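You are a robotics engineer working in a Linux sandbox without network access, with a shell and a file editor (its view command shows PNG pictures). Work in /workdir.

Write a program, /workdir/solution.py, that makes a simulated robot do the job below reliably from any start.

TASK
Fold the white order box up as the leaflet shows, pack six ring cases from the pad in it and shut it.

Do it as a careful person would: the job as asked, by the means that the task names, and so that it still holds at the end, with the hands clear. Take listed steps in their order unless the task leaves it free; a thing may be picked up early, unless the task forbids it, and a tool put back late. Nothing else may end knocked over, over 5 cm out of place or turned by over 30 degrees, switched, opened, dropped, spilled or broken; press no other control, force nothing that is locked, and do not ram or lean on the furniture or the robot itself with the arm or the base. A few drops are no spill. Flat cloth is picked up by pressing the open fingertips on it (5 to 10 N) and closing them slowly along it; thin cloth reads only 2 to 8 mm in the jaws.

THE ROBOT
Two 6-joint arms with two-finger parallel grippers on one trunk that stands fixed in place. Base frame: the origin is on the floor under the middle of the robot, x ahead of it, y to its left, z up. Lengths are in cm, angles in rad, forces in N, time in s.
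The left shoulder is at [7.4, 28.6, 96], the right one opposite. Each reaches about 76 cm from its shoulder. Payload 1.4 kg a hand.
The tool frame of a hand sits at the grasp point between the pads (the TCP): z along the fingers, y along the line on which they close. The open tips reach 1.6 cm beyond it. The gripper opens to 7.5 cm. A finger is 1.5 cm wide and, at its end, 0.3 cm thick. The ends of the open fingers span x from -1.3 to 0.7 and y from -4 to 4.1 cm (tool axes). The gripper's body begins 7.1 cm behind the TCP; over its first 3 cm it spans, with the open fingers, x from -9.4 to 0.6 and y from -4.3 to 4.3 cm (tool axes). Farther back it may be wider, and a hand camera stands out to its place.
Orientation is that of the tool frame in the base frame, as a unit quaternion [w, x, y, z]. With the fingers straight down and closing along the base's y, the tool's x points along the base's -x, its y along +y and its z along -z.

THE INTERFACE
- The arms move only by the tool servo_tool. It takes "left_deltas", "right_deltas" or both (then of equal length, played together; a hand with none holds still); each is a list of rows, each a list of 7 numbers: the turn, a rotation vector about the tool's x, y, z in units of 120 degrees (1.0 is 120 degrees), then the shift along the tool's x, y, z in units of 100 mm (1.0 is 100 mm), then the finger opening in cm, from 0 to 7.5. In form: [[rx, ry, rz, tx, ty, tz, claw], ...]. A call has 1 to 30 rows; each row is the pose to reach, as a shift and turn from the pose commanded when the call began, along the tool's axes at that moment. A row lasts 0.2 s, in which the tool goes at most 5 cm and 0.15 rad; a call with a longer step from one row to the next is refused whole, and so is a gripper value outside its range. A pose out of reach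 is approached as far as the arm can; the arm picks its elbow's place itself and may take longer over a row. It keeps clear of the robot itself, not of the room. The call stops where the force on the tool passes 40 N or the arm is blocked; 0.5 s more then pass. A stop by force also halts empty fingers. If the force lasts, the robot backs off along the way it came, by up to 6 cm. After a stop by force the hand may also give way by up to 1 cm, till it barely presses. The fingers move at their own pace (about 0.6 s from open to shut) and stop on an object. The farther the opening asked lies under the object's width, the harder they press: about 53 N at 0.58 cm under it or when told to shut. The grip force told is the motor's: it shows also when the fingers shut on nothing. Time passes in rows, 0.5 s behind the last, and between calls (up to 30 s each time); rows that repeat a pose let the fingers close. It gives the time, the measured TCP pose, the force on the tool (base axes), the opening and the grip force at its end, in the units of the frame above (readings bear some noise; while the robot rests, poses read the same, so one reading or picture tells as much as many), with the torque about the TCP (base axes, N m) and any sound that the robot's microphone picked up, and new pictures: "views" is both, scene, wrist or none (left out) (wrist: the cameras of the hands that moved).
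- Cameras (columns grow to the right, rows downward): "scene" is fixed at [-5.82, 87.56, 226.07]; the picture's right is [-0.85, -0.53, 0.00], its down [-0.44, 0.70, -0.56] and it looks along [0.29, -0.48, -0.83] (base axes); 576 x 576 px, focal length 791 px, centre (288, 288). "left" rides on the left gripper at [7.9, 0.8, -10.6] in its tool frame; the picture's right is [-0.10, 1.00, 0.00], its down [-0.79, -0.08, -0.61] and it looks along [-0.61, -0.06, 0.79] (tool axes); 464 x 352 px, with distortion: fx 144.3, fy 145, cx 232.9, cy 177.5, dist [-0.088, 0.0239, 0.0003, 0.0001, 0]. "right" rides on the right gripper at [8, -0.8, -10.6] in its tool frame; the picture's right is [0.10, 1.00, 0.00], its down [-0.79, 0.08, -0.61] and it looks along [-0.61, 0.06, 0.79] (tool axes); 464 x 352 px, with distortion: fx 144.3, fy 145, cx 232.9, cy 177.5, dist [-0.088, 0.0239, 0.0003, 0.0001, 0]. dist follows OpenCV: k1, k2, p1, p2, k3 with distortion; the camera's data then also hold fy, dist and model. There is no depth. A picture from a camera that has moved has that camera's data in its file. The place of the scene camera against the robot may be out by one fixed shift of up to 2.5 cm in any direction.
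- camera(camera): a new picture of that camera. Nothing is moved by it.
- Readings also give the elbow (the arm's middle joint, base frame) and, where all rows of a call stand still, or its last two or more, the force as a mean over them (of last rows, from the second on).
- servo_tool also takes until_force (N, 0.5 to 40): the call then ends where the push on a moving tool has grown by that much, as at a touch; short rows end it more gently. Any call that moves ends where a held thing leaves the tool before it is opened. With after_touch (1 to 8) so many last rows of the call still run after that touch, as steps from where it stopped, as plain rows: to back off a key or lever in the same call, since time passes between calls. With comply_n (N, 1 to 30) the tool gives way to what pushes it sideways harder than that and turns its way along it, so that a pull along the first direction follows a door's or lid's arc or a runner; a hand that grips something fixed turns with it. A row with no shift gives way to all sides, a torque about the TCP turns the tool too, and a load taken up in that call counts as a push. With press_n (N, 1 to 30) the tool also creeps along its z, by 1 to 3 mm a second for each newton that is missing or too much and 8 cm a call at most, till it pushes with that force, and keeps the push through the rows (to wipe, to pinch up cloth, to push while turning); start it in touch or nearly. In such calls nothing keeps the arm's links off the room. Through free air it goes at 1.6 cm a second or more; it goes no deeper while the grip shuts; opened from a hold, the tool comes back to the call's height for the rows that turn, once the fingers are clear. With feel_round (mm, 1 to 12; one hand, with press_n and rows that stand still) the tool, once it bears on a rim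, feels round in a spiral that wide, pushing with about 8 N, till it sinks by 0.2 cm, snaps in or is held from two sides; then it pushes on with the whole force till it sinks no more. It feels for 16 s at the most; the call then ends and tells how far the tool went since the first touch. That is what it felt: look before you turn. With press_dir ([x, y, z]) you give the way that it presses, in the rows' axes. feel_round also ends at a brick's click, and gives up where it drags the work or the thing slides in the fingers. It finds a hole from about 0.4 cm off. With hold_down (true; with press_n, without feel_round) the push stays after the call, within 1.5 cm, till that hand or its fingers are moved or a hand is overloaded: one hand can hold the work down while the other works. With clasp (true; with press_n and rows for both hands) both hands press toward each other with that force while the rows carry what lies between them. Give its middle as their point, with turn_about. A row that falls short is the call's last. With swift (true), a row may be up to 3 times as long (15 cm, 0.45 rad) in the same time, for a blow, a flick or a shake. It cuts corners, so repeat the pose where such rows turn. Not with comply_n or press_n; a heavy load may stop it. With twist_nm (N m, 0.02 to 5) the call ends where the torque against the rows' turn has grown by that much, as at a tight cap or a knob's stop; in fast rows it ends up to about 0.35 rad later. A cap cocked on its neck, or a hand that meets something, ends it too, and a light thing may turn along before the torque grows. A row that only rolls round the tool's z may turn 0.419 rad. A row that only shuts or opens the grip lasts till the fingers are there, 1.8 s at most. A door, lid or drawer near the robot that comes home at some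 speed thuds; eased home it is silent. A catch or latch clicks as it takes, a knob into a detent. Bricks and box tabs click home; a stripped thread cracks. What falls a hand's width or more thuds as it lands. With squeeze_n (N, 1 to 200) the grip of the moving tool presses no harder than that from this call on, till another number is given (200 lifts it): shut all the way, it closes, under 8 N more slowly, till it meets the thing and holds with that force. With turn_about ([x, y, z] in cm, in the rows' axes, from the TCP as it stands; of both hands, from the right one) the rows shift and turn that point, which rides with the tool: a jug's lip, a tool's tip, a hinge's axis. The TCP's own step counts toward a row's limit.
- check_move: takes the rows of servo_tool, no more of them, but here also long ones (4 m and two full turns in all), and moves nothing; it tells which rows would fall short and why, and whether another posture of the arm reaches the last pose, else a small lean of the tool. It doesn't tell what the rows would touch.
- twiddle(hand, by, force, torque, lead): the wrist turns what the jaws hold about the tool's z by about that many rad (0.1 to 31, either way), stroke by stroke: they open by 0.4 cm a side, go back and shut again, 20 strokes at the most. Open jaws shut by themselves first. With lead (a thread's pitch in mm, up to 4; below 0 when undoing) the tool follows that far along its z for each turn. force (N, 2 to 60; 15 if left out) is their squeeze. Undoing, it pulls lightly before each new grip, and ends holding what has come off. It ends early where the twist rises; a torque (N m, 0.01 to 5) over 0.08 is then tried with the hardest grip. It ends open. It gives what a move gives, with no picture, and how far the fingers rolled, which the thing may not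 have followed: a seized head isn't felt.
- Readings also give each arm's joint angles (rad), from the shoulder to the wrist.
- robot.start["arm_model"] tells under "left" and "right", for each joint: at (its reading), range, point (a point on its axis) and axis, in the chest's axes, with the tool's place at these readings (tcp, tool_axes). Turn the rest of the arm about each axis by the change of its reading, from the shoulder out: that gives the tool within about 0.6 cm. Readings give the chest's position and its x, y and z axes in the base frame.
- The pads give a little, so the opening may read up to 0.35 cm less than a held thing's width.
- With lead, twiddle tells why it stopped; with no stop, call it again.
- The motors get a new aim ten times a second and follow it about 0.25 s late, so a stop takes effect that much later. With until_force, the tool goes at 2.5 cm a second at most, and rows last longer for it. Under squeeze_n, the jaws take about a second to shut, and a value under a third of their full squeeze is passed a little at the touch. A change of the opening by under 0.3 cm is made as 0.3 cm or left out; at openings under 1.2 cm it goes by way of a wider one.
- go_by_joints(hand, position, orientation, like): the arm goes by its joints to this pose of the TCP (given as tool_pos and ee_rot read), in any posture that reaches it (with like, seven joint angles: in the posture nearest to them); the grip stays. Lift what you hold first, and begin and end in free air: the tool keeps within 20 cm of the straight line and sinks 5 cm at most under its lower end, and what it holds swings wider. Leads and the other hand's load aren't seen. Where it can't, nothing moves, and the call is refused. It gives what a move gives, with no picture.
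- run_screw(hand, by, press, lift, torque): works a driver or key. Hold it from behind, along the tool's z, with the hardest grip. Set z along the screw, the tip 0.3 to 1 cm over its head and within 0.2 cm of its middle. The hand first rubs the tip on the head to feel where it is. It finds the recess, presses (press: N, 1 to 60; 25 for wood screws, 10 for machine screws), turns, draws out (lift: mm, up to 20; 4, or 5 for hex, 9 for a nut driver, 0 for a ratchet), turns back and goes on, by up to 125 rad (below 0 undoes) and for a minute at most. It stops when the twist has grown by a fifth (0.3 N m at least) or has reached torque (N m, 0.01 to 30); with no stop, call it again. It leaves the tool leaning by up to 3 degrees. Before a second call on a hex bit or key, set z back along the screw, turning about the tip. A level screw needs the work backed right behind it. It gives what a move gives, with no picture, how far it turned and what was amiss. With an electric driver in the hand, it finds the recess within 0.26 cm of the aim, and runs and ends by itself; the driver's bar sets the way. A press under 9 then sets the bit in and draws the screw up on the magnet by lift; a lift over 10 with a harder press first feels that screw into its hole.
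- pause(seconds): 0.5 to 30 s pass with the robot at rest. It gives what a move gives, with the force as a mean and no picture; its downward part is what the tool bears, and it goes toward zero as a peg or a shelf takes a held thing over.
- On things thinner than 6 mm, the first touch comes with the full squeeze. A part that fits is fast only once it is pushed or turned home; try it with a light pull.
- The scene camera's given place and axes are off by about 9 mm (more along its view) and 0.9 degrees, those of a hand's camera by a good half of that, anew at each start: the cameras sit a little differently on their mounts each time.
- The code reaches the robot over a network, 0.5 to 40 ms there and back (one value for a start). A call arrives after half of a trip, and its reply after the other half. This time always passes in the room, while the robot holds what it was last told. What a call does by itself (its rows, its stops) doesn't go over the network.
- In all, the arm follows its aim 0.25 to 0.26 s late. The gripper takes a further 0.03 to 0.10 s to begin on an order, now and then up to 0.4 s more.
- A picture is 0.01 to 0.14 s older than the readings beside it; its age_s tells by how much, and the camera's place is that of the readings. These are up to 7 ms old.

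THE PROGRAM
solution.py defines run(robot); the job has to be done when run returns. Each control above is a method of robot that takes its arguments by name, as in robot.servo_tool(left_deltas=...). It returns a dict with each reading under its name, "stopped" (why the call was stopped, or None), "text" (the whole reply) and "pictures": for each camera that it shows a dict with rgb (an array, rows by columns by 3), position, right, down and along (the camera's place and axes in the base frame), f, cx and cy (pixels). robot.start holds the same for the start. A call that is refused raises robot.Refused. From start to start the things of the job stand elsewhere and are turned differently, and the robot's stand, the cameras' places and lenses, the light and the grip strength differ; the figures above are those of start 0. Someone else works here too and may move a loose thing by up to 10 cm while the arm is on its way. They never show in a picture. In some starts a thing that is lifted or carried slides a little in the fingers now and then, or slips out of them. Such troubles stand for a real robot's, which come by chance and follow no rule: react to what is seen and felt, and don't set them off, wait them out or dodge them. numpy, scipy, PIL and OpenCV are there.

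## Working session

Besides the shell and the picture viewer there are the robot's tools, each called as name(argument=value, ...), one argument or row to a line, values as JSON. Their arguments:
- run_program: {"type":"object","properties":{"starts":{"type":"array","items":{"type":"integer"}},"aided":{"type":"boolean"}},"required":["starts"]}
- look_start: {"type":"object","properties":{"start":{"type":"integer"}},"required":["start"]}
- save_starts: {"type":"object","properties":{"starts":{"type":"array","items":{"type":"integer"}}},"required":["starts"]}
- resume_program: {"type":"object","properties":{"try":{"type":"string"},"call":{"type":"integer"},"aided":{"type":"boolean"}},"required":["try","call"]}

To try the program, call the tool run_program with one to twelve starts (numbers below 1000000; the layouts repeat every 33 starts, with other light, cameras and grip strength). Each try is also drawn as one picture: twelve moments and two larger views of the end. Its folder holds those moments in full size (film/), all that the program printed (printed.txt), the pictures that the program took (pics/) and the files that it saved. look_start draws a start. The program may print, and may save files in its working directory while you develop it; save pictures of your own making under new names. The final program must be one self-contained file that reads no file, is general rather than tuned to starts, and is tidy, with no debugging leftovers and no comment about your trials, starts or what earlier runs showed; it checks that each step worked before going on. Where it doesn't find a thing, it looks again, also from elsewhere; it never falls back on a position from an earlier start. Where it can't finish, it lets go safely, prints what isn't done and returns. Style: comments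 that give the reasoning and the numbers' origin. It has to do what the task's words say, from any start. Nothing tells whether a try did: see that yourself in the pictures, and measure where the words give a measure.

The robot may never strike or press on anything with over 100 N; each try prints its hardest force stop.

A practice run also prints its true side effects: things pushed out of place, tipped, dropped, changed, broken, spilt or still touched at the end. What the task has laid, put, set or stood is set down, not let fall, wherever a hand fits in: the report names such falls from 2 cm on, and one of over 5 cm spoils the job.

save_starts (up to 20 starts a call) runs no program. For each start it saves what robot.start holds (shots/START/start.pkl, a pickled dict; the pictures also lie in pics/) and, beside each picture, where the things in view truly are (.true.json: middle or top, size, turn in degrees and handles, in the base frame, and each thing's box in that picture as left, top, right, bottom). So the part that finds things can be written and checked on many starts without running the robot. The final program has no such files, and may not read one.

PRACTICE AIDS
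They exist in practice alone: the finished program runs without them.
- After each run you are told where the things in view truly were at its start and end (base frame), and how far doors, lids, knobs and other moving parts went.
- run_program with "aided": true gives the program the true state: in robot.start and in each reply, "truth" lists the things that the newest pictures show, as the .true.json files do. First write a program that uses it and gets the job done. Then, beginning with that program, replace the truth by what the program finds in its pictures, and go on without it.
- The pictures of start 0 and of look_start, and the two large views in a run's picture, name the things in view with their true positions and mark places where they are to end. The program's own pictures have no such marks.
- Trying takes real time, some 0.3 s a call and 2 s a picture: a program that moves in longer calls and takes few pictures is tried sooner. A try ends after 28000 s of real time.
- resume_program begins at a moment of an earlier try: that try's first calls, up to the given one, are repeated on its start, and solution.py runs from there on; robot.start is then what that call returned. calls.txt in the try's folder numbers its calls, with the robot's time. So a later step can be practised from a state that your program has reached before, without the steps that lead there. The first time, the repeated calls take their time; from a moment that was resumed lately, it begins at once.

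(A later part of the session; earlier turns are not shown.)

```bash
cd /workdir && cat src/a_core.py src/b_model.py
```

```text
"""Fold the white order box, pack six ring cases in it and shut it.

Lengths are in cm, forces in N and angles in degrees, except joint angles and rotation vectors (rad).
"""
import copy
import re
from bisect import bisect
from contextlib import contextmanager, suppress
from functools import partial
from itertools import islice, product, takewhile

import cv2
import numpy as np
from scipy.ndimage import maximum_filter1d
from scipy.optimize import least_squares
from scipy.spatial.transform import Rotation

TABLE = 75.0                                    # height of the table's top
UP = np.array([0.0, 0.0, 1.0])
TIP = np.array([-0.3, 0.0, 1.6])                # middle between the fingers' ends, in tool axes
OPEN = 7.5
# Corners of the fingers' broad ends, the gripper's body and the camera, from TIP.
BULK = np.array([[x, side * y, z] for side in (1, -1) for x, y, z in
                 ((-9.2, 2.5, -5.7), (-9.1, 4.3, -8.7), (0.9, 4.3, -8.7), (9.7, 2, -10.7))])
DOWN = np.diag([-1.0, 1.0, -1.0])               # fingers down, the camera on the robot's side


class Trouble(Exception):
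    """A step that did not work and cannot be made good."""


class OutOfReach(Trouble):
    """A step that the arms cannot do where the box is."""


def need(found, what):
    """Passes on what was found; where there is nothing, `what` is out of reach."""
    if not found:
        raise OutOfReach(f'{what} is out of reach')
    return found


def sin(degrees):
    return np.sin(np.radians(degrees))


def cos(degrees):
    return np.cos(np.radians(degrees))


def unit(v):
    return np.asarray(v, float) / np.linalg.norm(v)


def turn(vector):
    return cv2.Rodrigues(np.asarray(vector, float))[0]


def turn_of(R):
    return Rotation.from_matrix(R).as_rotvec()


def yawed(degrees):
    return turn(np.radians(degrees) * UP)


def wrapped(degrees):
    return (degrees + 180) % 360 - 180


def tool_axes(along, closing):
    """Orientation with the fingers pointing `along` and closing as nearly along `closing` as they can."""
    z = unit(along)
    y = unit(closing - z * (z @ closing))
    return np.column_stack([np.cross(y, z), y, z])


# ---------------------------------------------------------------------------------------------- arms

class Arm:
    """Closed-form model of one arm (lengths from robot.start["arm_model"]) and its calibration.

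    A waypoint is an array of the six joint angles, as the motors read them, and the finger opening.
    """
    LOW = np.array([-2.583, -1.536, 0.45, -1.536, 0.035, -2.059])     # the elbow is kept off full stretch
    HIGH = np.array([3.019, 2.059, 3.054, 1.536, 3.107, 2.059])
    STIFFNESS = np.array([7500, 7500, 7500, 1000, 1000, 1000.0])      # N cm per rad, measured by pressing
    UPPER, FORE, BEND = 26.4, 25.23, 0.2402
    PARK = np.array([-0.3, 0.05, 1.7, 1.3, np.pi / 2, -0.3, OPEN])    # high up, and out of the other arm's way

    def __init__(self, name, start):
        self.name = name
        self.side = 1 if name == 'right' else -1
        self.root = np.array([6.0, -30.0 * self.side, 96.0])
        self.offsets = np.zeros(6)              # true joint angles less the readings
        self.shift = np.zeros(3)                # true place of the arm less the nominal one
        self.mount = np.zeros(6)                # turn and shift of the camera on its mount, in tool axes
        self.read(start)
        self.sent = np.r_[self.q, min(OPEN, self.width)]      # the waypoint that the robot aims at
        self.lost = False                       # whether a stop has left that aim in doubt

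    def read(self, reply):
        self.q = np.delete(reply[self.name + '_joint angles'], 2)     # the third reading is a dummy
        self.width = reply[self.name + '_gripper_width']
        self.grip = reply[self.name + '_grasp_force']
        self.force = np.array(reply[self.name + '_ft_force'])
        w, x, y, z = reply[self.name + '_ee_rot']
        self.reading = np.array(reply[self.name + '_tool_pos']), Rotation.from_quat([x, y, z, w]).as_matrix()

    def forward(self, q):
        """Nominal TCP position, tool axes and Jacobian at joint angles q."""
        azimuth = self.side * q[0]
        out = np.array([np.cos(azimuth), np.sin(azimuth), 0])
        across = np.cross(UP, out)

        def link(angle):
            return out * np.sin(angle) + UP * np.cos(angle)

        shoulder = self.root + 2 * out
        elbow = shoulder + self.UPPER * link(q[1])
        wrist = elbow + self.FORE * link(q[1] + q[2] - self.BEND)
        stem = link(q[1] + q[2] + q[3])
        centre = wrist + 7.4 * stem
        x0 = np.cross(across, stem)
        swing = self.side * (np.pi / 2 - q[4])
        z = stem * np.cos(swing) + across * np.sin(swing)
        x = x0 * np.cos(self.side * q[5]) + np.cross(z, x0) * np.sin(self.side * q[5])
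        p = centre + 4.4 * x + 16.64 * z
        axes = np.array([self.side * UP, across, across, across, self.side * x0, self.side * z])
        points = np.array([self.root, shoulder, elbow, wrist, centre, centre])
        return p, np.column_stack([x, np.cross(z, x), z]), np.c_[np.cross(axes, p - points), axes].T

    def inverse(self, p, R):
        """Nominal joint angles for a TCP pose; NaN where the pose is too far."""
        centre = p - 4.4 * R[:, 0] - 16.64 * R[:, 2] - self.root
        azimuth = np.arctan2(centre[1], centre[0])
        out = np.array([np.cos(azimuth), np.sin(azimuth), 0])
        across = np.cross(UP, out)
        z = R[:, 2]
        pitch = np.arctan2(z @ out, z[2]) % (2 * np.pi)
        stem = out * np.sin(pitch) + UP * np.cos(pitch)
        wrist = centre - 7.4 * stem
        r, h = wrist @ out - 2, wrist[2]
        c = (r * r + h * h - self.UPPER ** 2 - self.FORE ** 2) / (2 * self.UPPER * self.FORE)
        if abs(c) > 1:
            return np.full(6, np.nan)
        fold = np.arccos(c)
        raised = np.arctan2(r, h) - np.arctan2(self.FORE * np.sin(fold), self.UPPER + self.FORE * c)
        x0 = np.cross(across, stem)
        return np.array([self.side * azimuth, raised, fold + self.BEND, pitch - raised - fold - self.BEND,
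                         np.pi / 2 - self.side * np.arcsin(np.clip(z @ across, -1, 1)),
                         self.side * np.arctan2(R[:, 0] @ np.cross(z, x0), R[:, 0] @ x0)])

    def slack(self, waypoint):
        """How far (rad) a waypoint keeps off the joints' limits, as read and in truth; below 0 it is out of reach."""
        q = np.array([waypoint[:6], waypoint[:6] + self.offsets])
        return -1.0 if np.isnan(q).any() else min((q - self.LOW).min(), (self.HIGH - q).min())

    def facing(self, point, pitch=0.0):
        """Tool axes for an unbent wrist at this point, the fingers pitched outward from straight down."""
        return yawed(np.degrees(np.arctan2(*(point - self.root)[1::-1]))) @ turn([0, -np.radians(pitch), 0]) @ DOWN

    def tip(self, q=None):
        """True middle between the fingers' ends, and true tool axes."""
        p, R, _ = self.forward((self.q if q is None else q[:6]) + self.offsets)
        return p + self.shift + R @ TIP, R

    def aim(self, tip, R, opening, push=None, at=None):
        """Waypoint that truly puts the fingers' ends at `tip`, pushing with the force `push` at the point `at`.

        The joints are springs, so a force is made by commanding each joint past its place by torque / stiffness.
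        Its angles are NaN where the pose is too far, the wrist would be at its stop or the hand would lie on the table.
        """
        p = tip - R @ TIP
        q = self.inverse(p - self.shift, R)
        if not (abs(q[3]) < np.pi / 2 and tip[2] + (BULK @ R[2]).min() > TABLE + 0.5):
            q = np.full(6, np.nan)
        elif push is not None:
            lever = (tip if at is None else at) - p
            q = q + self.forward(q)[2].T @ np.r_[push, np.cross(lever, push)] / self.STIFFNESS
        return np.r_[q - self.offsets, opening]


class Rig:
    """The robot: plays waypoints on one arm or both and keeps the readings."""

    def __init__(self, robot):
        self.robot = robot
        self.left, self.right = self.arms = [Arm(name, robot.start) for name in ('left', 'right')]
        self.reply = robot.start
        self.clicks = 0                         # how many the microphone has heard
        self.edge = None                        # x of the table's near edge
        self.nearest = 29.5                     # at a smaller x a hand meets the robot's trunk

    def take(self, reply):
        self.reply = reply
        self.clicks += 'click' in reply['text']
        for arm in self.arms:
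            arm.read(reply)
        return reply

    @staticmethod
    def rows_between(arm, a, b):
        """Rows needed from waypoint a to b: a row may go 5 cm and 0.15 rad."""
        steps = np.linspace(a[:6], b[:6], 5)
        poses = [arm.forward(q)[:2] for q in steps]
        pace = max(max(np.linalg.norm(p1 - p0) / 4.6, np.linalg.norm(turn_of(R0.T @ R1)) / 0.14)
                   for (p0, R0), (p1, R1) in zip(poses, poses[1:]))
        return max(1, int(np.ceil(4 * pace)))

    @staticmethod
    def rows(arm, way):
        """Waypoints as the robot takes them: turns and shifts from its present aim, in the tool's axes."""
        p0, R0, _ = arm.forward(arm.sent)
        poses = [arm.forward(w) for w in way]
        return {arm.name + '_deltas': [[*(turn_of(R0.T @ R) / np.radians(120)).tolist(), *(R0.T @ (p - p0) / 10).tolist(),
                                        float(np.clip(w[6], 0, OPEN))] for w, (p, R, _) in zip(way, poses)]}

    def clear(self, arm, way):
        """Whether an arm can take these waypoints without meeting its limits, the trunk or the other arm."""
        if min(map(arm.slack, way)) < 0.02:
            return False
        some = list(np.linspace(arm.sent, way[0], 4)[1:-1]) + [way[i] for i in np.linspace(0, len(way) - 1, 12).astype(int)]
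        return 'fall short' not in self.robot.check_move(**self.rows(arm, some))['text']

    def steps(self, arm, way):
        return [w for a, b in zip([arm.sent, *way], way) for w in np.linspace(a, b, self.rows_between(arm, a, b) + 1)[1:]]

    def move(self, arm, *way):
        """Take an arm through waypoints. True if it got to the end."""
        need(min(map(arm.slack, way)) > -0.03, f'a pose of the {arm.name} hand')
        steps, slides = self.steps(arm, way), 0
        while steps:
            part, steps = steps[:30], steps[30:]
            reply = self.take(self.robot.servo_tool(**self.rows(arm, part)))
            arm.sent = part[-1]
            if reply['stopped'] or 'out of reach' in reply['text']:
                log('   STOP', why(self))
                self.after_stop(arm)
                slides += 1
                if 'left the tool' not in str(reply['stopped']) or slides > 15:
                    return False
                # Card that slides between the fingers ends a call as if it were lost. Here it is meant to slide.
                row = int(re.search(r'stopped in row (\d+)', reply['text'])[1])
                steps = self.steps(arm, part[row - 1:] + steps)
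        return True

    def after_stop(self, arm):
        """After a stop both arms aim at about where they are. The other one may have been pressing, and does so again."""
        other = self.left if arm is self.right else self.right
        aim = other.sent
        for each in self.arms:
            each.sent, each.lost = np.r_[each.q, each.sent[6]], True
        if abs(aim - other.sent).max() > 0.05:
            self.take(self.robot.servo_tool(**self.rows(other, self.steps(other, [aim]))))
            other.sent = aim

    def fly(self, arm, *way):
        """A move that ends in free air. Rows are relative, so an aim that is in doubt is set anew there."""
        self.move(arm, *way)
        if arm.lost or abs(arm.q - way[-1][:6]).max() > 0.05:
            p, R, _ = arm.forward(way[-1])
            x, y, z, w = Rotation.from_matrix(R).as_quat()
            try:
                self.take(self.robot.go_by_joints(hand=arm.name, position=p.tolist(), orientation=[w, x, y, z],
                                                  like=np.insert(way[-1][:6], 2, 0).tolist()))
            except self.robot.Refused as refusal:
                log('   REFUSED', str(refusal)[:200])
                raise OutOfReach(f'a pose of the {arm.name} hand is out of reach') from refusal
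            log('   resync', arm.name, (arm.q - way[-1][:6]).round(3), self.reply['t'])
            arm.sent, arm.lost = np.r_[way[-1][:6], arm.sent[6]], False

    def travel(self, arm, goal, arch=0.0):
        """Go from one place in free air to another, keeping `arch` above the lower of the two where the arm can."""
        lowest, way = min(arm.tip(arm.sent)[0][2], arm.tip(goal)[0][2]) + arch, []
        for w in np.linspace(arm.sent, goal, 2 + self.rows_between(arm, arm.sent, goal) // (1 if arch else 4))[1:-1]:
            tip, R = arm.tip(w)
            raised = (arm.aim(tip + share * max(0, lowest - tip[2]) * UP, R, w[6]) for share in (1, 0.7, 0.4))
            way += [next((option for option in raised if arm.slack(option) > 0), w)]
        self.fly(arm, *way, goal)

    def rise(self, arm):
        """Go straight up, to above the raised lid if the arm can."""
        tip, R = arm.tip(arm.sent)
        way = [arm.aim(tip + z * UP, R, arm.sent[6]) for z in np.arange(3, TABLE + 25 - tip[2], 3)]
        way = list(takewhile(lambda w: arm.slack(w) > 0, way))
        if way:
            self.move(arm, *way)

    def park(self, *arms):
        for arm in arms:
            if abs(arm.PARK - arm.sent).max() > 0.01:
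                if max(0.1, arm.sent[6]) < arm.width < 1.5:       # a step that was broken off has left card in the jaws
                    self.move(arm, *[np.r_[arm.q, 3]] * 4)
                self.rise(arm)
                self.travel(arm, arm.PARK)

    def first_clear(self, arm, ways):
        """The first of some lists of waypoints that the arm can take, or None."""
        return next((way for way in ways if self.clear(arm, way)), None)

    def view(self, arm=None):
        """A new picture from an arm's camera, or else from the scene camera."""
        for _ in range(8 if arm else 0):        # the soft arm swings on after a move, and a picture is a little old
            before = arm.q
            self.take(self.robot.pause(seconds=0.5))
            if abs(arm.q - before).max() < 0.004:
                break
        name = arm.name if arm else 'scene'
        return View(self.robot.camera(camera=name)['pictures'][name], arm)


class Rehearsal(Rig):
    """Stands in for the rig, so that a step's own checks tell whether it could be done. Nothing moves.

    The margin, 0 to 1, narrows the joints' ranges and the table, for a place that the box will only get near.
    """

    def __init__(self, rig, margin):
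        self.rig, self.edge, self.nearest, self.clicks = rig, rig.edge + margin, rig.nearest + margin, rig.clicks
        self.left, self.right = self.arms = [copy.copy(arm) for arm in rig.arms]
        for arm in self.arms:
            arm.LOW, arm.HIGH = Arm.LOW + 0.04 * margin, Arm.HIGH - 0.04 * margin

    def clear(self, arm, way):
        return min(map(arm.slack, way)) > 0.02 and self.rig.clear(getattr(self.rig, arm.name), way)

    def move(self, arm, *way):
        arm.sent, arm.q, arm.width = way[-1], way[-1][:6], way[-1][6]
        return True

    fly = travel = move


# ----------------------------------------------------------------------------------------------- box
# Box axes: origin on the table under the middle of the floor panel, Y toward the lid, z up. The left side is at -X.
# The blank's outline and creases were measured in rectified pictures of it.

CARD = 0.3
SIDE_X, EAR_Y, FRONT_Y, TOP_Y, INNER_Y, INNER_END = 10.15, 7.82, -8.16, -13.05, -13.75, -18.55
BACK_Y, LID_Y, FLAP_Y, FLAP_END, WING_X = 8.16, 12.96, 28.35, 32.35, 9.76
SIDE_WIDTH, WING_WIDTH = 4.93, 4.14


def mirrored(points):
    return [(-x, y) for x, y in points][::-1]


def box_panels():
    """name: (parent, a point of its crease, the crease's axis, outline), all as the blank lies flat."""
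    def both(points):
        return points + mirrored(points)

    table = {
        'floor': (None, (0, 0), (1, 0), both([(SIDE_X, FRONT_Y), (SIDE_X, BACK_Y)])),
        'front wall': ('floor', (0, FRONT_Y), (-1, 0), both([(10.3, TOP_Y), (10.3, FRONT_Y)])),
        'wall top': ('front wall', (0, TOP_Y), (-1, 0), both([(9.9, INNER_Y), (9.9, TOP_Y)])),
        'inner wall': ('wall top', (0, INNER_Y), (-1, 0), both(
            [(3.85, INNER_END), (3.95, -18.85), (7.2, -18.85), (7.3, INNER_END), (9.6, INNER_END), (9.9, INNER_Y)])),
        'back wall': ('floor', (0, BACK_Y), (1, 0), both([(10.2, BACK_Y), (10.2, LID_Y)])),
        'lid': ('back wall', (0, LID_Y), (1, 0), both([(WING_X, LID_Y), (WING_X, FLAP_Y)])),
        'lid flap': ('lid', (0, FLAP_Y), (1, 0), both([(9.22, FLAP_Y), (8.1, FLAP_END)])),
    }
    edge = SIDE_X + SIDE_WIDTH
    for hand, s in (('left', -1), ('right', 1)):
        mine = list if s > 0 else mirrored
        side = hand + ' side'
        table[side] = ('floor', (s * SIDE_X, 0), (0, -s),
                       mine([(SIDE_X, -EAR_Y), (edge, -EAR_Y), (edge, EAR_Y), (SIDE_X, EAR_Y)]))
        table[hand + ' front ear'] = (side, (0, -EAR_Y), (-1, 0), mine(
            [(10.55, -14.0), (13.95, -14.0), (14.9, -12.0), (14.9, -EAR_Y), (10.55, -EAR_Y)]))
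        table[hand + ' back ear'] = (side, (0, EAR_Y), (1, 0), mine(
            [(10.55, EAR_Y), (14.9, EAR_Y), (14.9, 11.4), (13.95, 13.35), (10.55, 13.35)]))
        table[hand + ' lid wing'] = ('lid', (s * WING_X, 0), (0, -s), mine(
            [(WING_X, 13.6), (11.2, 14.2), (12.2, 15.3), (13.9, 18.2), (13.9, 26.0), (WING_X, 27.6)]))
    return {name: (parent, np.array([*point, CARD / 2]), np.array([*axis, 0.0]), np.array(outline, float))
            for name, (parent, point, axis, outline) in table.items()}


PANELS = box_panels()
RIMS = {name: np.insert(np.linspace(outline, np.roll(outline, -1, 0), 8, False, axis=1).reshape(-1, 2), 2, CARD / 2, 1)
        for name, (*_, outline) in PANELS.items()}
SIDES, FRONT_EARS, BACK_EARS, WINGS = ([f'left {part}', f'right {part}']
                                       for part in ('side', 'front ear', 'back ear', 'lid wing'))
STRIP, COVER = ['front wall', 'wall top', 'inner wall'], ['back wall', 'lid', 'lid flap']
LOCKED = dict.fromkeys(SIDES + FRONT_EARS + ['front wall'], 90) | {'wall top': 80, 'inner wall': 99}


class Box:
    """Where the box is and how far each crease is folded."""

    def __init__(self, x, y, yaw, angles=None):
        self.x, self.y, self.yaw = x, y, yaw
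        self.angles = dict.fromkeys(PANELS, 0.0) | (angles or {})

    @property
    def axes(self):
        return yawed(self.yaw)

    def at(self, X, Y, z=0.0):
        """A point given in box axes, in the base frame."""
        return self.axes @ [X, Y, z] + [self.x, self.y, TABLE]

    def local(self, point):
        return (point - np.array([self.x, self.y, TABLE])) @ self.axes

    def folded(self, angles):
        """The same box with some creases at other angles."""
        return Box(self.x, self.y, self.yaw, self.angles | angles)

    def moved(self, x, y, yaw):
        """The same box in another place."""
        return Box(x, y, yaw, self.angles)

    def panel_poses(self):
        """For each panel, the turn and shift that take its flat coordinates to the base frame."""
        poses = {'floor': (self.axes, self.at(0, 0))}
        for name, (parent, point, axis, _) in PANELS.items():
            if parent:
                R, (Rp, tp) = turn(axis * np.radians(self.angles[name])), poses[parent]
                poses[name] = Rp @ R, Rp @ (point - R @ point) + tp
        return poses

    def rim(self, names=PANELS):
        """Points round these panels, in the base frame."""
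        return np.concatenate([RIMS[name] @ R.T + t for name, (R, t) in self.panel_poses().items() if name in names])


def within(outline, xy):
    """Which of the points xy lie inside a polygon."""
    x, y = np.asarray(xy)[:, :1], np.asarray(xy)[:, 1:2]
    a, b = outline, np.roll(outline, -1, 0)
    crossing = (b[:, 0] - a[:, 0]) * (y - a[:, 1]) / (b[:, 1] - a[:, 1] + 1e-12) + a[:, 0]
    return (((a[:, 1] > y) != (b[:, 1] > y)) & (x < crossing)).sum(1) % 2 == 1
```

```bash
cd /workdir && cat src/f_tray.py src/g_lid.py src/h_pack.py
```

```text
# ---------------------------------------------------------------------------------------------- tray

# Points on the four edges of the wedge that the shut fingers form, from TIP in tool axes.
WEDGE = np.array([[x, y * (0.3 + 0.27 * h), -h] for h in np.arange(0, 5, 0.1) for x in (0.8, -0.6 - 1.1 * h)
                  for y in (1, -1)])


def hand_axes(box, over_x, over_y, plate):
    """Fingers down, the body leaning over toward the box's +X and +Y, the broad side toward the azimuth `plate`."""
    along = -box.axes @ [np.tan(np.radians(over_x)), np.tan(np.radians(over_y)), 1]
    return tool_axes(along, np.cross(box.axes @ [cos(plate), sin(plate), 0], along))


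def touch_from_behind(box, name, spot, R):
    """Where the shut fingers' end is when they touch a panel's outside at `spot` or at its rim.

    Also gives the place of the touch, in the flat blank, and the panel's normal.
    """
    face, t = box.panel_poses()[name]
    wedge = WEDGE @ R.T @ face + [*spot, 0]
    touching = max(wedge[within(PANELS[name][3], wedge)], key=lambda p: p[2])
    return face @ [*spot, -touching[2]] + t, touching, face[:, 2]


@contextmanager
def holding_floor(rig, arm, box, off_middle=5, press=22):
    """The shut fingers press the floor panel on the table: the right hand's at its front, the left's at its back."""
    s = -arm.side
    spot = box.at(-1, off_middle * s, CARD)

    def way(R):
        # The robot calls an arm blocked when it is some 11 cm short of its aim, so a soft posture presses less.
        give = np.linalg.norm(arm.forward(arm.aim(spot, R, 0, -UP))[0] - arm.forward(arm.aim(spot, R, 0))[0])
        return ([arm.aim(spot + z * UP, R, 0) for z in (10, 6, 3, 1.5, 0.8, 0.3)] +
                [arm.aim(spot, R, 0, -f * UP) for f in np.linspace(0, min(press, 9.3 / give), 6)])

    rig.park(rig.left if arm is rig.right else rig.right)
    options = product((20, 30, 40), (-5, -15, -25, -35), (0, -40))
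    down = need(rig.first_clear(arm, (way(hand_axes(box, x, y * s, plate * s)) for y, x, plate in options)), 'the floor panel')
    rig.travel(arm, down[0])
    rig.move(arm, *down[1:]) or rig.move(arm, *down[5:-2])       # the joints' friction may trip the force stop
    try:
        yield
    finally:
        rig.fly(arm, *down[-3::-2], down[0])


def fold_ear(rig, box, name):
    """Push an ear round with the shut fingertips, far past square since it springs back.

    The hand leans out past the ear's end, to push low and far from the crease. A push on the top edge would
    bend the side wall in past upright, and the ear's lower corner would jam on the floor.
    """
    arm, top = (rig.left, 165) if name in BACK_EARS else (rig.right, 150)
    side, _, _, outline = PANELS[name]
    start, standing, signs = box.angles[name], box.angles[side], np.sign(outline[0])
    spot = signs * [SIDE_X + 1.8, EAR_Y + 3.6]
    angles = np.r_[np.arange(start - 20, top, 8), [top] * 10, np.linspace(top, 0.6 * top - 15, 6)]
    sides = standing + np.interp(angles, np.array([0, 20, 90, 150]) + start / 4, [0, 8, 4, -6])

    def way(R):
        tips, pushes = [], []
        for angle, upright in zip(angles, sides):
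            tip, touching, normal = touch_from_behind(box.folded({name: angle, side: upright}), name, spot, R)
            moment = np.interp(angle - start, [-1, 0, 20, 150 - start], [0, 2, 6, 10])
            tips += [tip]
            pushes += [normal * moment / max(2.5, abs(touching[1]) - EAR_Y)]
        return ([arm.aim(tips[0] * [1, 1, 0] + (TABLE + z) * UP, R, 0) for z in (10, 6)] +
                [arm.aim(tip, R, 0, push) for tip, push in zip(tips, pushes)] +
                [arm.aim(tips[-1] * [1, 1, 0] + (TABLE + z) * UP, R, 0) for z in (6, 10)])

    s = signs[1]
    options = (product((-30, -40, -20, -50), (40, 30), (35, 60)) if signs[0] > 0 else
               product((0, 10, -10), (40, 30, 20), (60, 90, 45)))
    ways = (way(hand_axes(box, x, y * s, plate * s)) for x, y, plate in options)
    first, *rest = need(rig.first_clear(arm, ways), f'the {name}')
    rig.travel(arm, first)
    rig.move(arm, *rest) or rig.rise(arm)
    box.angles[name] = 0.565 * top


def fold_ears(rig, box, names):
    with holding_floor(rig, rig.right if names[0] in BACK_EARS else rig.left, box):
        for name in names:
            fold_ear(rig, box, name)


def front_way(rig, box, poses, places):
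    """Waypoints at the front wall, for the first of the right hand's places and slants that has them all in reach."""
    for along, slant in places:
        c = Crease(rig.right, box, 'front wall', -1, along, slant)
        if rig.clear(c.arm, poses(c)):
            return c, poses(c)
    raise OutOfReach('the front wall is out of reach')


def raise_front(rig, box):
    """Lift the free edge of the front strip on the outer pad and carry it up to the ears."""
    def poses(c):
        L = c.width

        def at(u, z, press=0.0, inward=0.0):
            return c.pose(u, z, -35, 4, OUTER, press, None, inward)

        way = [at(L + 1.5, z) for z in (10, 5, 2.5, 1.2, 0.5, 0.3)] + [at(u, 0.3) for u in (L + 0.5, L - 0.5)]
        way += [at(r * cos(a), 0.3 + r * sin(a), -2 * cos(a), 1.5 + 1.5 * sin(a))
                for a, r in zip(np.linspace(0, 105, 16), np.linspace(L - 1.2, 8, 16))]
        return way + [way[-1]] * 8 + [at(u, z) for u, z in ((0, 8), (2, 8), (4, 8), (6, 8), (8, 12))]

    with holding_floor(rig, rig.left, box):
        c, way = front_way(rig, box, poses, ((along, slant) for slant in range(0, 45, 5) for along in (0, -3)))
        rig.travel(c.arm, way[0])
        rig.move(c.arm, *way[1:]) or rig.rise(c.arm)
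    box.angles['front wall'] = 49


def roll_poses(c):
    """Turn the inner wall over and down with the inner fingertip and pinch it to the front wall.

    The fingertip has to stay on the wall's face: were the wall's end to get onto the pad, it would jam there.
    """
    bent = c.box.angles['wall top'] + c.box.angles['inner wall']
    if bent < 62:                               # the fingertip first pushes the whole strip upright
        def touch(front, inner, off=0.3):
            heading = front + inner
            return (5.6 * cos(front) + 3.3 * cos(heading) + off * sin(heading),
                    5.6 * sin(front) + 3.3 * sin(heading) - off * cos(heading) + CARD / 2)

        u, z = touch(c.angle, bent, 2.5)
        steps = [(u + 0.5, 11, -40, 5, 0, 0), (u + 0.5, max(z, 6), -40, 5, 0, 0)]
        steps += [(*touch(c.angle + share * (86 - c.angle), bent + 12 * share), -40, 5, 0, 3 * share)
                  for share in np.linspace(0, 1, 5)]
        steps += [(-1.8, 8.3, -40, 6, 1, 3), (-2.4, 8, -38, 6, 2, 2.5), (-3, 7.5, -33, 5.6, 3, 2), (-3.3, 6.8, -26, 5, 4.5, 1),
                  (-3.3, 5.8, -18, 4.6, 5.5, 0), (-3.1, 4.8, -10, 4, 6, 0), (-2.8, 3.8, -4, 3.5, 7, 0)]
    else:                                       # it is bent over already, so the outer finger raises the front wall
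        steps = [(u, z, -40, gap, 0, inward) for u, z, gap, inward in
                 ((-1.1, 13.3, OPEN, 0), (-1.1, 8.4, OPEN, 0), (-3.3, 8.5, OPEN, 2), (-5.4, 8.7, OPEN, 4), (-5.4, 9.2, OPEN, 4),
                  (-4.4, 8.3, 6.1, 4), (-3.3, 7.4, 4.7, 4))]
        steps += [(-3.3, 6.6, -33, 4.3, 2, 3), (-3.3, 5.8, -22, 3.9, 4, 3), (-3.1, 4.8, -10, 3.5, 6, 2), (-2.8, 3.8, -4, 3.2, 7, 1)]
    steps += [(-2.6, 2.4, 0, 3.1, 9, 0)] * 3
    return ([c.pose(u, z, lean, gap, press=press, inward=inward) for u, z, lean, gap, press, inward in steps] +
            [c.pose(0.3, 2, 0, gap, OUTER, press) for gap, press in
             ((2.6, 11), (2.2, 12), (1.8, 12), (1.8, 12), (1.8, 4), (1, 2), (1, 2))])


def press_tabs(rig, c):
    """Press on the pinched wall's top until its tabs click into the floor, which takes about 20 N."""
    arm, box = rig.left, c.box
    Y = FRONT_Y - c.now()[0] - 0.3              # the ridge is next to the pinching hand's inner finger

    def way(X, over_y):
        spot, R = box.at(X, Y, 5.4), hand_axes(box, 10, over_y, 60)
        return ([arm.aim(spot + z * UP, R, 0) for z in (4, 2, 1, 0.3)] +
                [arm.aim(spot, R, 0, -f * UP) for f in (4, 10, 16, 21, 25, 28)])

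    aside = arm.aim(box.at(6, 3, 11), hand_axes(box, 5, 15, 60), 0)
    rig.fly(arm, aside)
    down = need(rig.first_clear(arm, (way(X, over_y) for over_y in (0, 10, 20) for X in (5, 7, 8.5, 3))), 'the wall top')
    rig.fly(arm, down[0])
    rig.move(arm, *down[1:])
    report('rolled', rig, c)
    rig.fly(arm, *down[-3::-2], down[0], aside)


def lock_front(rig, box):
    """Roll the front strip over the ears and press it home. The right hand slants to leave the left one room."""
    clicks = rig.clicks
    with holding_floor(rig, rig.left, box):
        c, way = front_way(rig, box, roll_poses, ((-7, 20), (-5, 20), (-4, 25), (-7, 30), (-3, 30), (-5, 35), (-7, 40), (-3, 20)))
        rig.travel(c.arm, way[0])
        rig.move(c.arm, *np.repeat(way[1:], 3, 0))      # in a hurry the jaws would shut before the soft arm is down
    report('rolled', rig, c)
    try:
        if c.arm.width < 1.6:
            press_tabs(rig, c)
    finally:
        rig.fly(c.arm, *[c.pose(u, z, lean, gap, OUTER) for u, z, lean, gap in
                         ((0.5, 2.5, 0, 2), (1, 3, 0, 3.5), (2, 5, -10, 6), (3.5, 9, -20, OPEN), (5, 13, -20, OPEN))])
    box.angles |= LOCKED if rig.clicks > clicks else {'front wall': 52, 'wall top': 20, 'inner wall': 72}


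# ----------------------------------------------------------------------------------------------- lid

def bend_flap(rig, box, lean):
    """Lean the lid's flap in, past upright."""
    c = best_crease(rig, box, 'lid flap', Crease.leaning, 44)
    height, leaning = lean_over(rig, c, 2, min(lean, c.most_lean(Crease.leaning, 56)))
    rig.move(c.arm, *leaning[-1:] * 10)
    report('pressed', rig, c, lean)
    rig.move(c.arm, *leaning[::-1])
    box.angles['lid flap'] = 68
    unclamp(rig, c, height)


def roll_onto(rig, box, name):
    """Start a flat wing: take the lid by its flap and roll the whole box over onto the wing, which stays on the table."""
    arm, s = rig.left, np.sign(LEVEL_CREASES[name][0][0])
    pivot = box.at(s * WING_X, 22)
    need(box.at(s * (WING_X + 3), 22)[0] > rig.edge, f'the {name}')

    def rolled(c, angle):
        tip, R = arm.tip(c.pose(0, c.width - 2.8, 0, 0))
        roll = turn(s * np.radians(angle) * box.axes[:, 1])
        return arm.aim(pivot + roll @ (tip - pivot), roll @ R, 0, -min(6, angle / 2) * UP, box.at(s * 12, 25))

    def most(c):
        if min(map(arm.slack, (c.hover(), c.pose(0, 1, 0, 0)))) < 0.05:
            return -1
        return next((a - 5 for a in range(5, 56, 5) if arm.slack(rolled(c, a)) < 0.05), 55)

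    slants = (0, 10, -10, 20, -20, 30, -30, 37, -37)
    c = max((Crease(arm, box, 'lid flap', flip, -s * 3, slant) for slant in slants for flip in (1, -1)), key=most)
    way = [rolled(c, angle) for angle in np.linspace(0, most(c), 10)]
    need(most(c) >= 35 and rig.clear(arm, way), f'the {name}')
    height = clamp(rig, c, 2.8)
    rig.move(arm, *way, *way[-1:] * 6, *way[::-1])
    unclamp(rig, c, height)


def start_lid(rig, box):
    """Take the lid by its flap and lift its end off the table."""
    c = best_crease(rig, box, 'lid flap', Crease.leaning, 44)
    height, most = c.width - 2, c.most_lean(Crease.leaning, 58)

    def at(angle, lean, gap=0.0, out=0.0):
        R, t = box.folded({'back wall': 0.7 * angle, 'lid': 0.3 * angle}).panel_poses()['lid']
        hinge = R @ [0, FLAP_Y, CARD / 2] + t - c.origin
        r = height + out
        return c.pose(hinge @ c.out - r * sin(lean), hinge[2] + r * cos(lean), lean, gap, OUTER, -angle / 60)

    way = [w for w in (at(angle, angle) for angle in np.linspace(0, most, 10)) if c.arm.slack(w) > 0.02]
    with holding_floor(rig, rig.right, box, 2, 15):
        clamp(rig, c, 2)
        rig.move(c.arm, *way, *way[-1:] * 6, *[at(angle, lean) for angle, lean in ((40, 40), (30, 32), (22, 26), (18, 22), (18, 22))])
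        rig.fly(c.arm, at(18, 10, 1.5), at(18, 0, 2.5, 1), at(18, 0, 4, 2), at(18, 0, 4, 4),
                c.pose(1, 14, 0, 4), c.pose(5, 14, 0, 0))
    box.angles |= {'back wall': 6, 'lid': 0}


def on_lid(arm, box, back, lid, d, lean=45, push=0.0, off=0.0):
    """Waypoint with the shut fingers on the lid's outside, d from its crease, for these angles of the creases."""
    R = hand_axes(box, -22, lean, 0)
    tip, _, normal = touch_from_behind(box.folded({'back wall': back, 'lid': lid}), 'lid', (0, LID_Y + d), R)
    return arm.aim(tip - off * normal, R, 0, push * normal, tip)


def behind_lid(arm, box, Y, z, lean):
    return arm.aim(box.at(0, Y, z), hand_axes(box, -22, lean, 0), 0)


def standing_lid(arm, box):
    """Waypoints that come down behind the lid, get under its end and swing it upright."""
    back, lid = max(box.angles['back wall'], 6), max(box.angles['lid'], 3)
    _, Y, z = box.local(arm.tip(on_lid(arm, box, back, lid, 13, off=0.7))[0])
    z, Y_free = max(z, 0.7), max(Y + 6, 22)
    way = [behind_lid(arm, box, Y_free, max(z + 6, 12), 20), behind_lid(arm, box, Y + 4.5, z + 0.5, 45), behind_lid(arm, box, Y, z, 45)]
    steps = [(b, l, 13, 0.8) for b, l in np.linspace([back, lid], [max(back, 58), max(lid, 20)], 8)[1:]]
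    steps += [(max(back, b), max(lid, 22), d, push) for b, d, push in ((66, 11.5, 1), (75, 10, 1.2), (84, 8, 1.5))]
    return way + [on_lid(arm, box, b, l, d, push=push) for b, l, d, push in steps]


def raise_back(rig, box):
    """Crease the back wall by pushing it against the ears. The hand then waits behind the lid, which stays half open."""
    arm = rig.left
    way = standing_lid(arm, box) + [on_lid(arm, box, 90, 25, d, push=push) for d, push in ((6, 2), (4, 2.5), *[(3, 3.5)] * 8)]
    away = [behind_lid(arm, box, *place) for place in ((10, 7, 45), (15, 7, 45), (20, 7, 45), (26, 10, 35), (29, 16, 20))]
    with holding_floor(rig, rig.right, box, 2, 15):
        need(rig.clear(arm, way + away), 'the lid')
        rig.travel(arm, way[0])
        rig.move(arm, *way[1:])
        rig.fly(arm, *away)
    box.angles |= {'back wall': 40, 'lid': 12}


def pushing_lid(arm, box, *steps):
    """Waypoints on the lid over an upright back wall, for steps of its angle, the distance from its crease and the push."""
    return [on_lid(arm, box, 90, lid, d, np.interp(lid, [30, 84], [42, 20]), push) for lid, d, push in steps]


def lid_over(arm, box):
    """Waypoints that push the lid over until the flap hangs before the front wall. A push at its middle keeps the back wall up."""
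    back, lid = box.angles['back wall'], box.angles['lid']
    if lid < 25:
        way, steps = standing_lid(arm, box), ((30, 8.5, 1.8), (40, 9, 1.9), (48, 9, 2), (56, 9, 2))
    else:                                       # bent as it is, its wings would land on the ears unless the back wall rises first
        way = [behind_lid(arm, box, 24, 14, 30), behind_lid(arm, box, 16, 7, 42), on_lid(arm, box, back, lid, 1.5, 42, off=1.5)]
        way += [on_lid(arm, box, b, lid, 1.5, 42, push) for b, push in np.linspace([back, 0], [90, 3], 6)]
        steps = [(max(lid, l), d, push) for l, d, push in ((48, 1.5, 3), (52, 3, 2.7), (56, 5, 2.4), (59, 7, 2.2))]
    return way + pushing_lid(arm, box, *steps, (62, 9, 2), (65, 9, 2))


def tucking(arm, box, R, flap):
    """The right hand's ways: to stand before the front wall, to leave there, and four for tucking the flap in."""
    def at(Y, z, press=0.0):
        return arm.aim(box.at(0, Y, z), R, 0, -press * UP)

    def on_flap(lid, angle, r, off=0.0):
        shape = box.folded({'back wall': 90, 'lid': lid, 'lid flap': angle})
        tip, _, normal = touch_from_behind(shape, 'lid flap', (-2, FLAP_Y + r), R)
        return arm.aim(tip - off * normal, R, 0, (angle - flap) / 20 * normal)

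    wall = FRONT_Y - 0.5
    return ([at(wall - 2, z) for z in (9, 4, 1.5)] + [at(wall - 1, 1)] + [at(wall, z) for z in (0.9, 0.9, 0.9, 0.5)] +
            [at(wall, 0.25, press) for press in (0, 4, 8, 12)],
            [at(wall, 0.25, 5), at(wall - 0.3, 1), at(-12, 5)],
            [at(-12, 9), on_flap(66, flap, 3.7, 1.5)] + [on_flap(66, angle, r) for angle, r in np.linspace([flap, 3.7], [118, 3.2], 6)],
            [on_flap(71, 116, 3)], [on_flap(76, 116, 2.3)], [at(-9, 6.5), at(-13, 10)])


def shut_lid(rig, box):
    """The left hand pushes the lid over. The right one first keeps the box from sliding away, then tucks the flap in."""
    left, right = rig.arms
    flap, over, lowered = box.angles['lid flap'], lid_over(left, box), partial(pushing_lid, left, box)
    options = (hand_axes(box, x, y, plate) for y in (-40, -50) for x in (0, -10, -20, -30) for plate in (0, -30))
    R, = need(next(([R] for R in options if rig.clear(right, sum(tucking(right, box, R, flap), []))), None), 'the lid flap')
    home = lowered((90, 9, 5), (90, 9, 8), (90, 9, 10))
    need(rig.clear(left, over + home), 'the lid')
    stop, aside, *_ = tucking(right, box, R, flap)
    rig.travel(right, stop[0])
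    rig.move(right, *stop[1:])
    rig.travel(left, over[0])
    rig.move(left, *np.repeat(over[1:], 3, 0))
    if box.local(left.tip()[0])[2] > 10.3:      # the finger should be 9 cm up by now, so a wing stands on a wall
        rig.move(left, *over[-3::-2], over[0])
        return rig.park(right, left)
    rig.move(right, *np.repeat(aside, 3, 0))
    for flap in (flap, 45):                     # a flap that has missed is flattened on the wall
        *_, tuck, lower, lowest, away = tucking(right, box, R, flap)
        for arm, way in ((right, tuck), (left, lowered((70, 9, 2.5))), (right, lower), (left, lowered((75, 9, 3))),
                         (right, lowest), (left, lowered((81, 9, 4))), (right, away), (left, lowered((86, 9, 4)))):
            rig.move(arm, *np.repeat(way, 3, 0))
        report('tuck', rig, box, True)
        # The finger is 5.7 cm up if the flap has gone in and 7.6 cm if it stands on the wall, where it would be crushed.
        if box.local(left.tip()[0])[2] < 6.9:
            rig.move(left, *np.repeat(home, 3, 0))
            box.angles |= {'back wall': 90, 'lid': 90, 'lid flap': 90}
            break
        rig.move(left, *np.repeat(lowered((74, 9, 2), (65, 9, 1.5)), 4, 0))
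    else:
        box.angles |= {'back wall': 50, 'lid': 45, 'lid flap': 55}
    rig.park(right, left)


# ------------------------------------------------------------------------------------------- packing
# Two rows of three, farthest from the arm first. The fingers close across the rows, or across the columns where the
# arm reaches better that way, and there are 2 cm for them. Slanted by 20 degrees or more they clear the walls.

PLANS = [(0, [(X, Y) for Y in (3.3, -2.9) for X in (5.5, 0, -5.5)], (20, 25, 30, 35)),
         (90, [(X, Y) for Y in (2.7, -2.7) for X in (5.4, -0.25, -5.9)], (20, 25, 30, 35, 40, 44))]


def case_grip(arm, centre, yaw, slant, opening, rise=0.0, press=0.0):
    """Waypoint with the fingers on two faces of a case, slanting back toward the robot."""
    R = yawed(yaw) @ turn([0, -np.radians(slant), 0]) @ DOWN
    return arm.aim(centre + 0.3 * R[:, 2] + rise * UP, R, opening, -press * UP)


def in_reach(arm, centre, yaw, slant):
    return min(arm.slack(case_grip(arm, centre, yaw, slant, 5, rise)) for rise in (0, 7)) > 0.04


def packing_plan(rig, box):
    """For each place in the box: its centre, the hand's yaw there and the slants that reach it."""
    for heading, places, slants in PLANS:
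        centres, yaw = [box.at(*place, CARD + CASE_HEIGHT / 2) for place in places], box.yaw + heading
        plan = [(centre, yaw, [slant for slant in slants if in_reach(rig.right, centre, yaw, slant)]) for centre in centres]
        if all(slants for *_, slants in plan):
            return plan
    raise OutOfReach('the inside of the box is out of reach')


def choose_grip(arm, centre, yaw, slants):
    """The hand's yaw and slant at a case, and its slant in the box. Where these differ the case is set down on an edge."""
    yaws = sorted(((yaw + 45) % 90 - 45 + quarter for quarter in (-90, 0, 90)), key=lambda a: abs(a - 15))[:2]
    options = [(a + twist, slant, there) for a in yaws for twist in (0, -12, 12) for slant in range(20, 55, 5) for there in slants
               if abs(slant - there) <= 15 and in_reach(arm, centre, a + twist, slant)]
    return min(need(options, 'a ring case'),
               key=lambda o: 3 * abs(o[1] - o[2]) + o[1] + 2 * abs((o[0] - yaw + 45) % 90 - 45) + abs(o[0] - 15) / 20)


def pick_case(rig, centre, yaw, slant):
    """Grip a case and lift it just clear of the walls. True if it is in the fingers then."""
    arm = rig.right
    grip = partial(case_grip, arm, centre, yaw, slant)
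    rig.travel(arm, grip(6.4, 5))
    if rig.move(arm, *[grip(6.4, rise) for rise in (3, 1.8, 0.7, 0, 0)], *[grip(CASE - 0.4)] * 4) and holds_case(arm):
        rig.move(arm, *[grip(CASE - 0.4, rise) for rise in (1, 3, 5.5)])
        if holds_case(arm):
            return True
    rig.fly(arm, np.r_[arm.sent[:6], 6.4], grip(6.4, 7))
    return False


def holds_case(arm):
    return arm.grip > 4 and abs(arm.width - CASE) < 0.5


def set_case(rig, centre, yaw, slant):
    """Lower the held case onto the box's floor and let go."""
    grip = partial(case_grip, rig.right, centre, yaw, slant)
    rig.move(rig.right, *[grip(CASE - 0.4, rise) for rise in (4, 2, 0.8, 0.3)], *[grip(CASE - 0.4, 0, 2)] * 2)
    rig.fly(rig.right, *[grip(CASE + 0.7, rise) for rise in (0, 0, 1, 3, 5, 7)])
```

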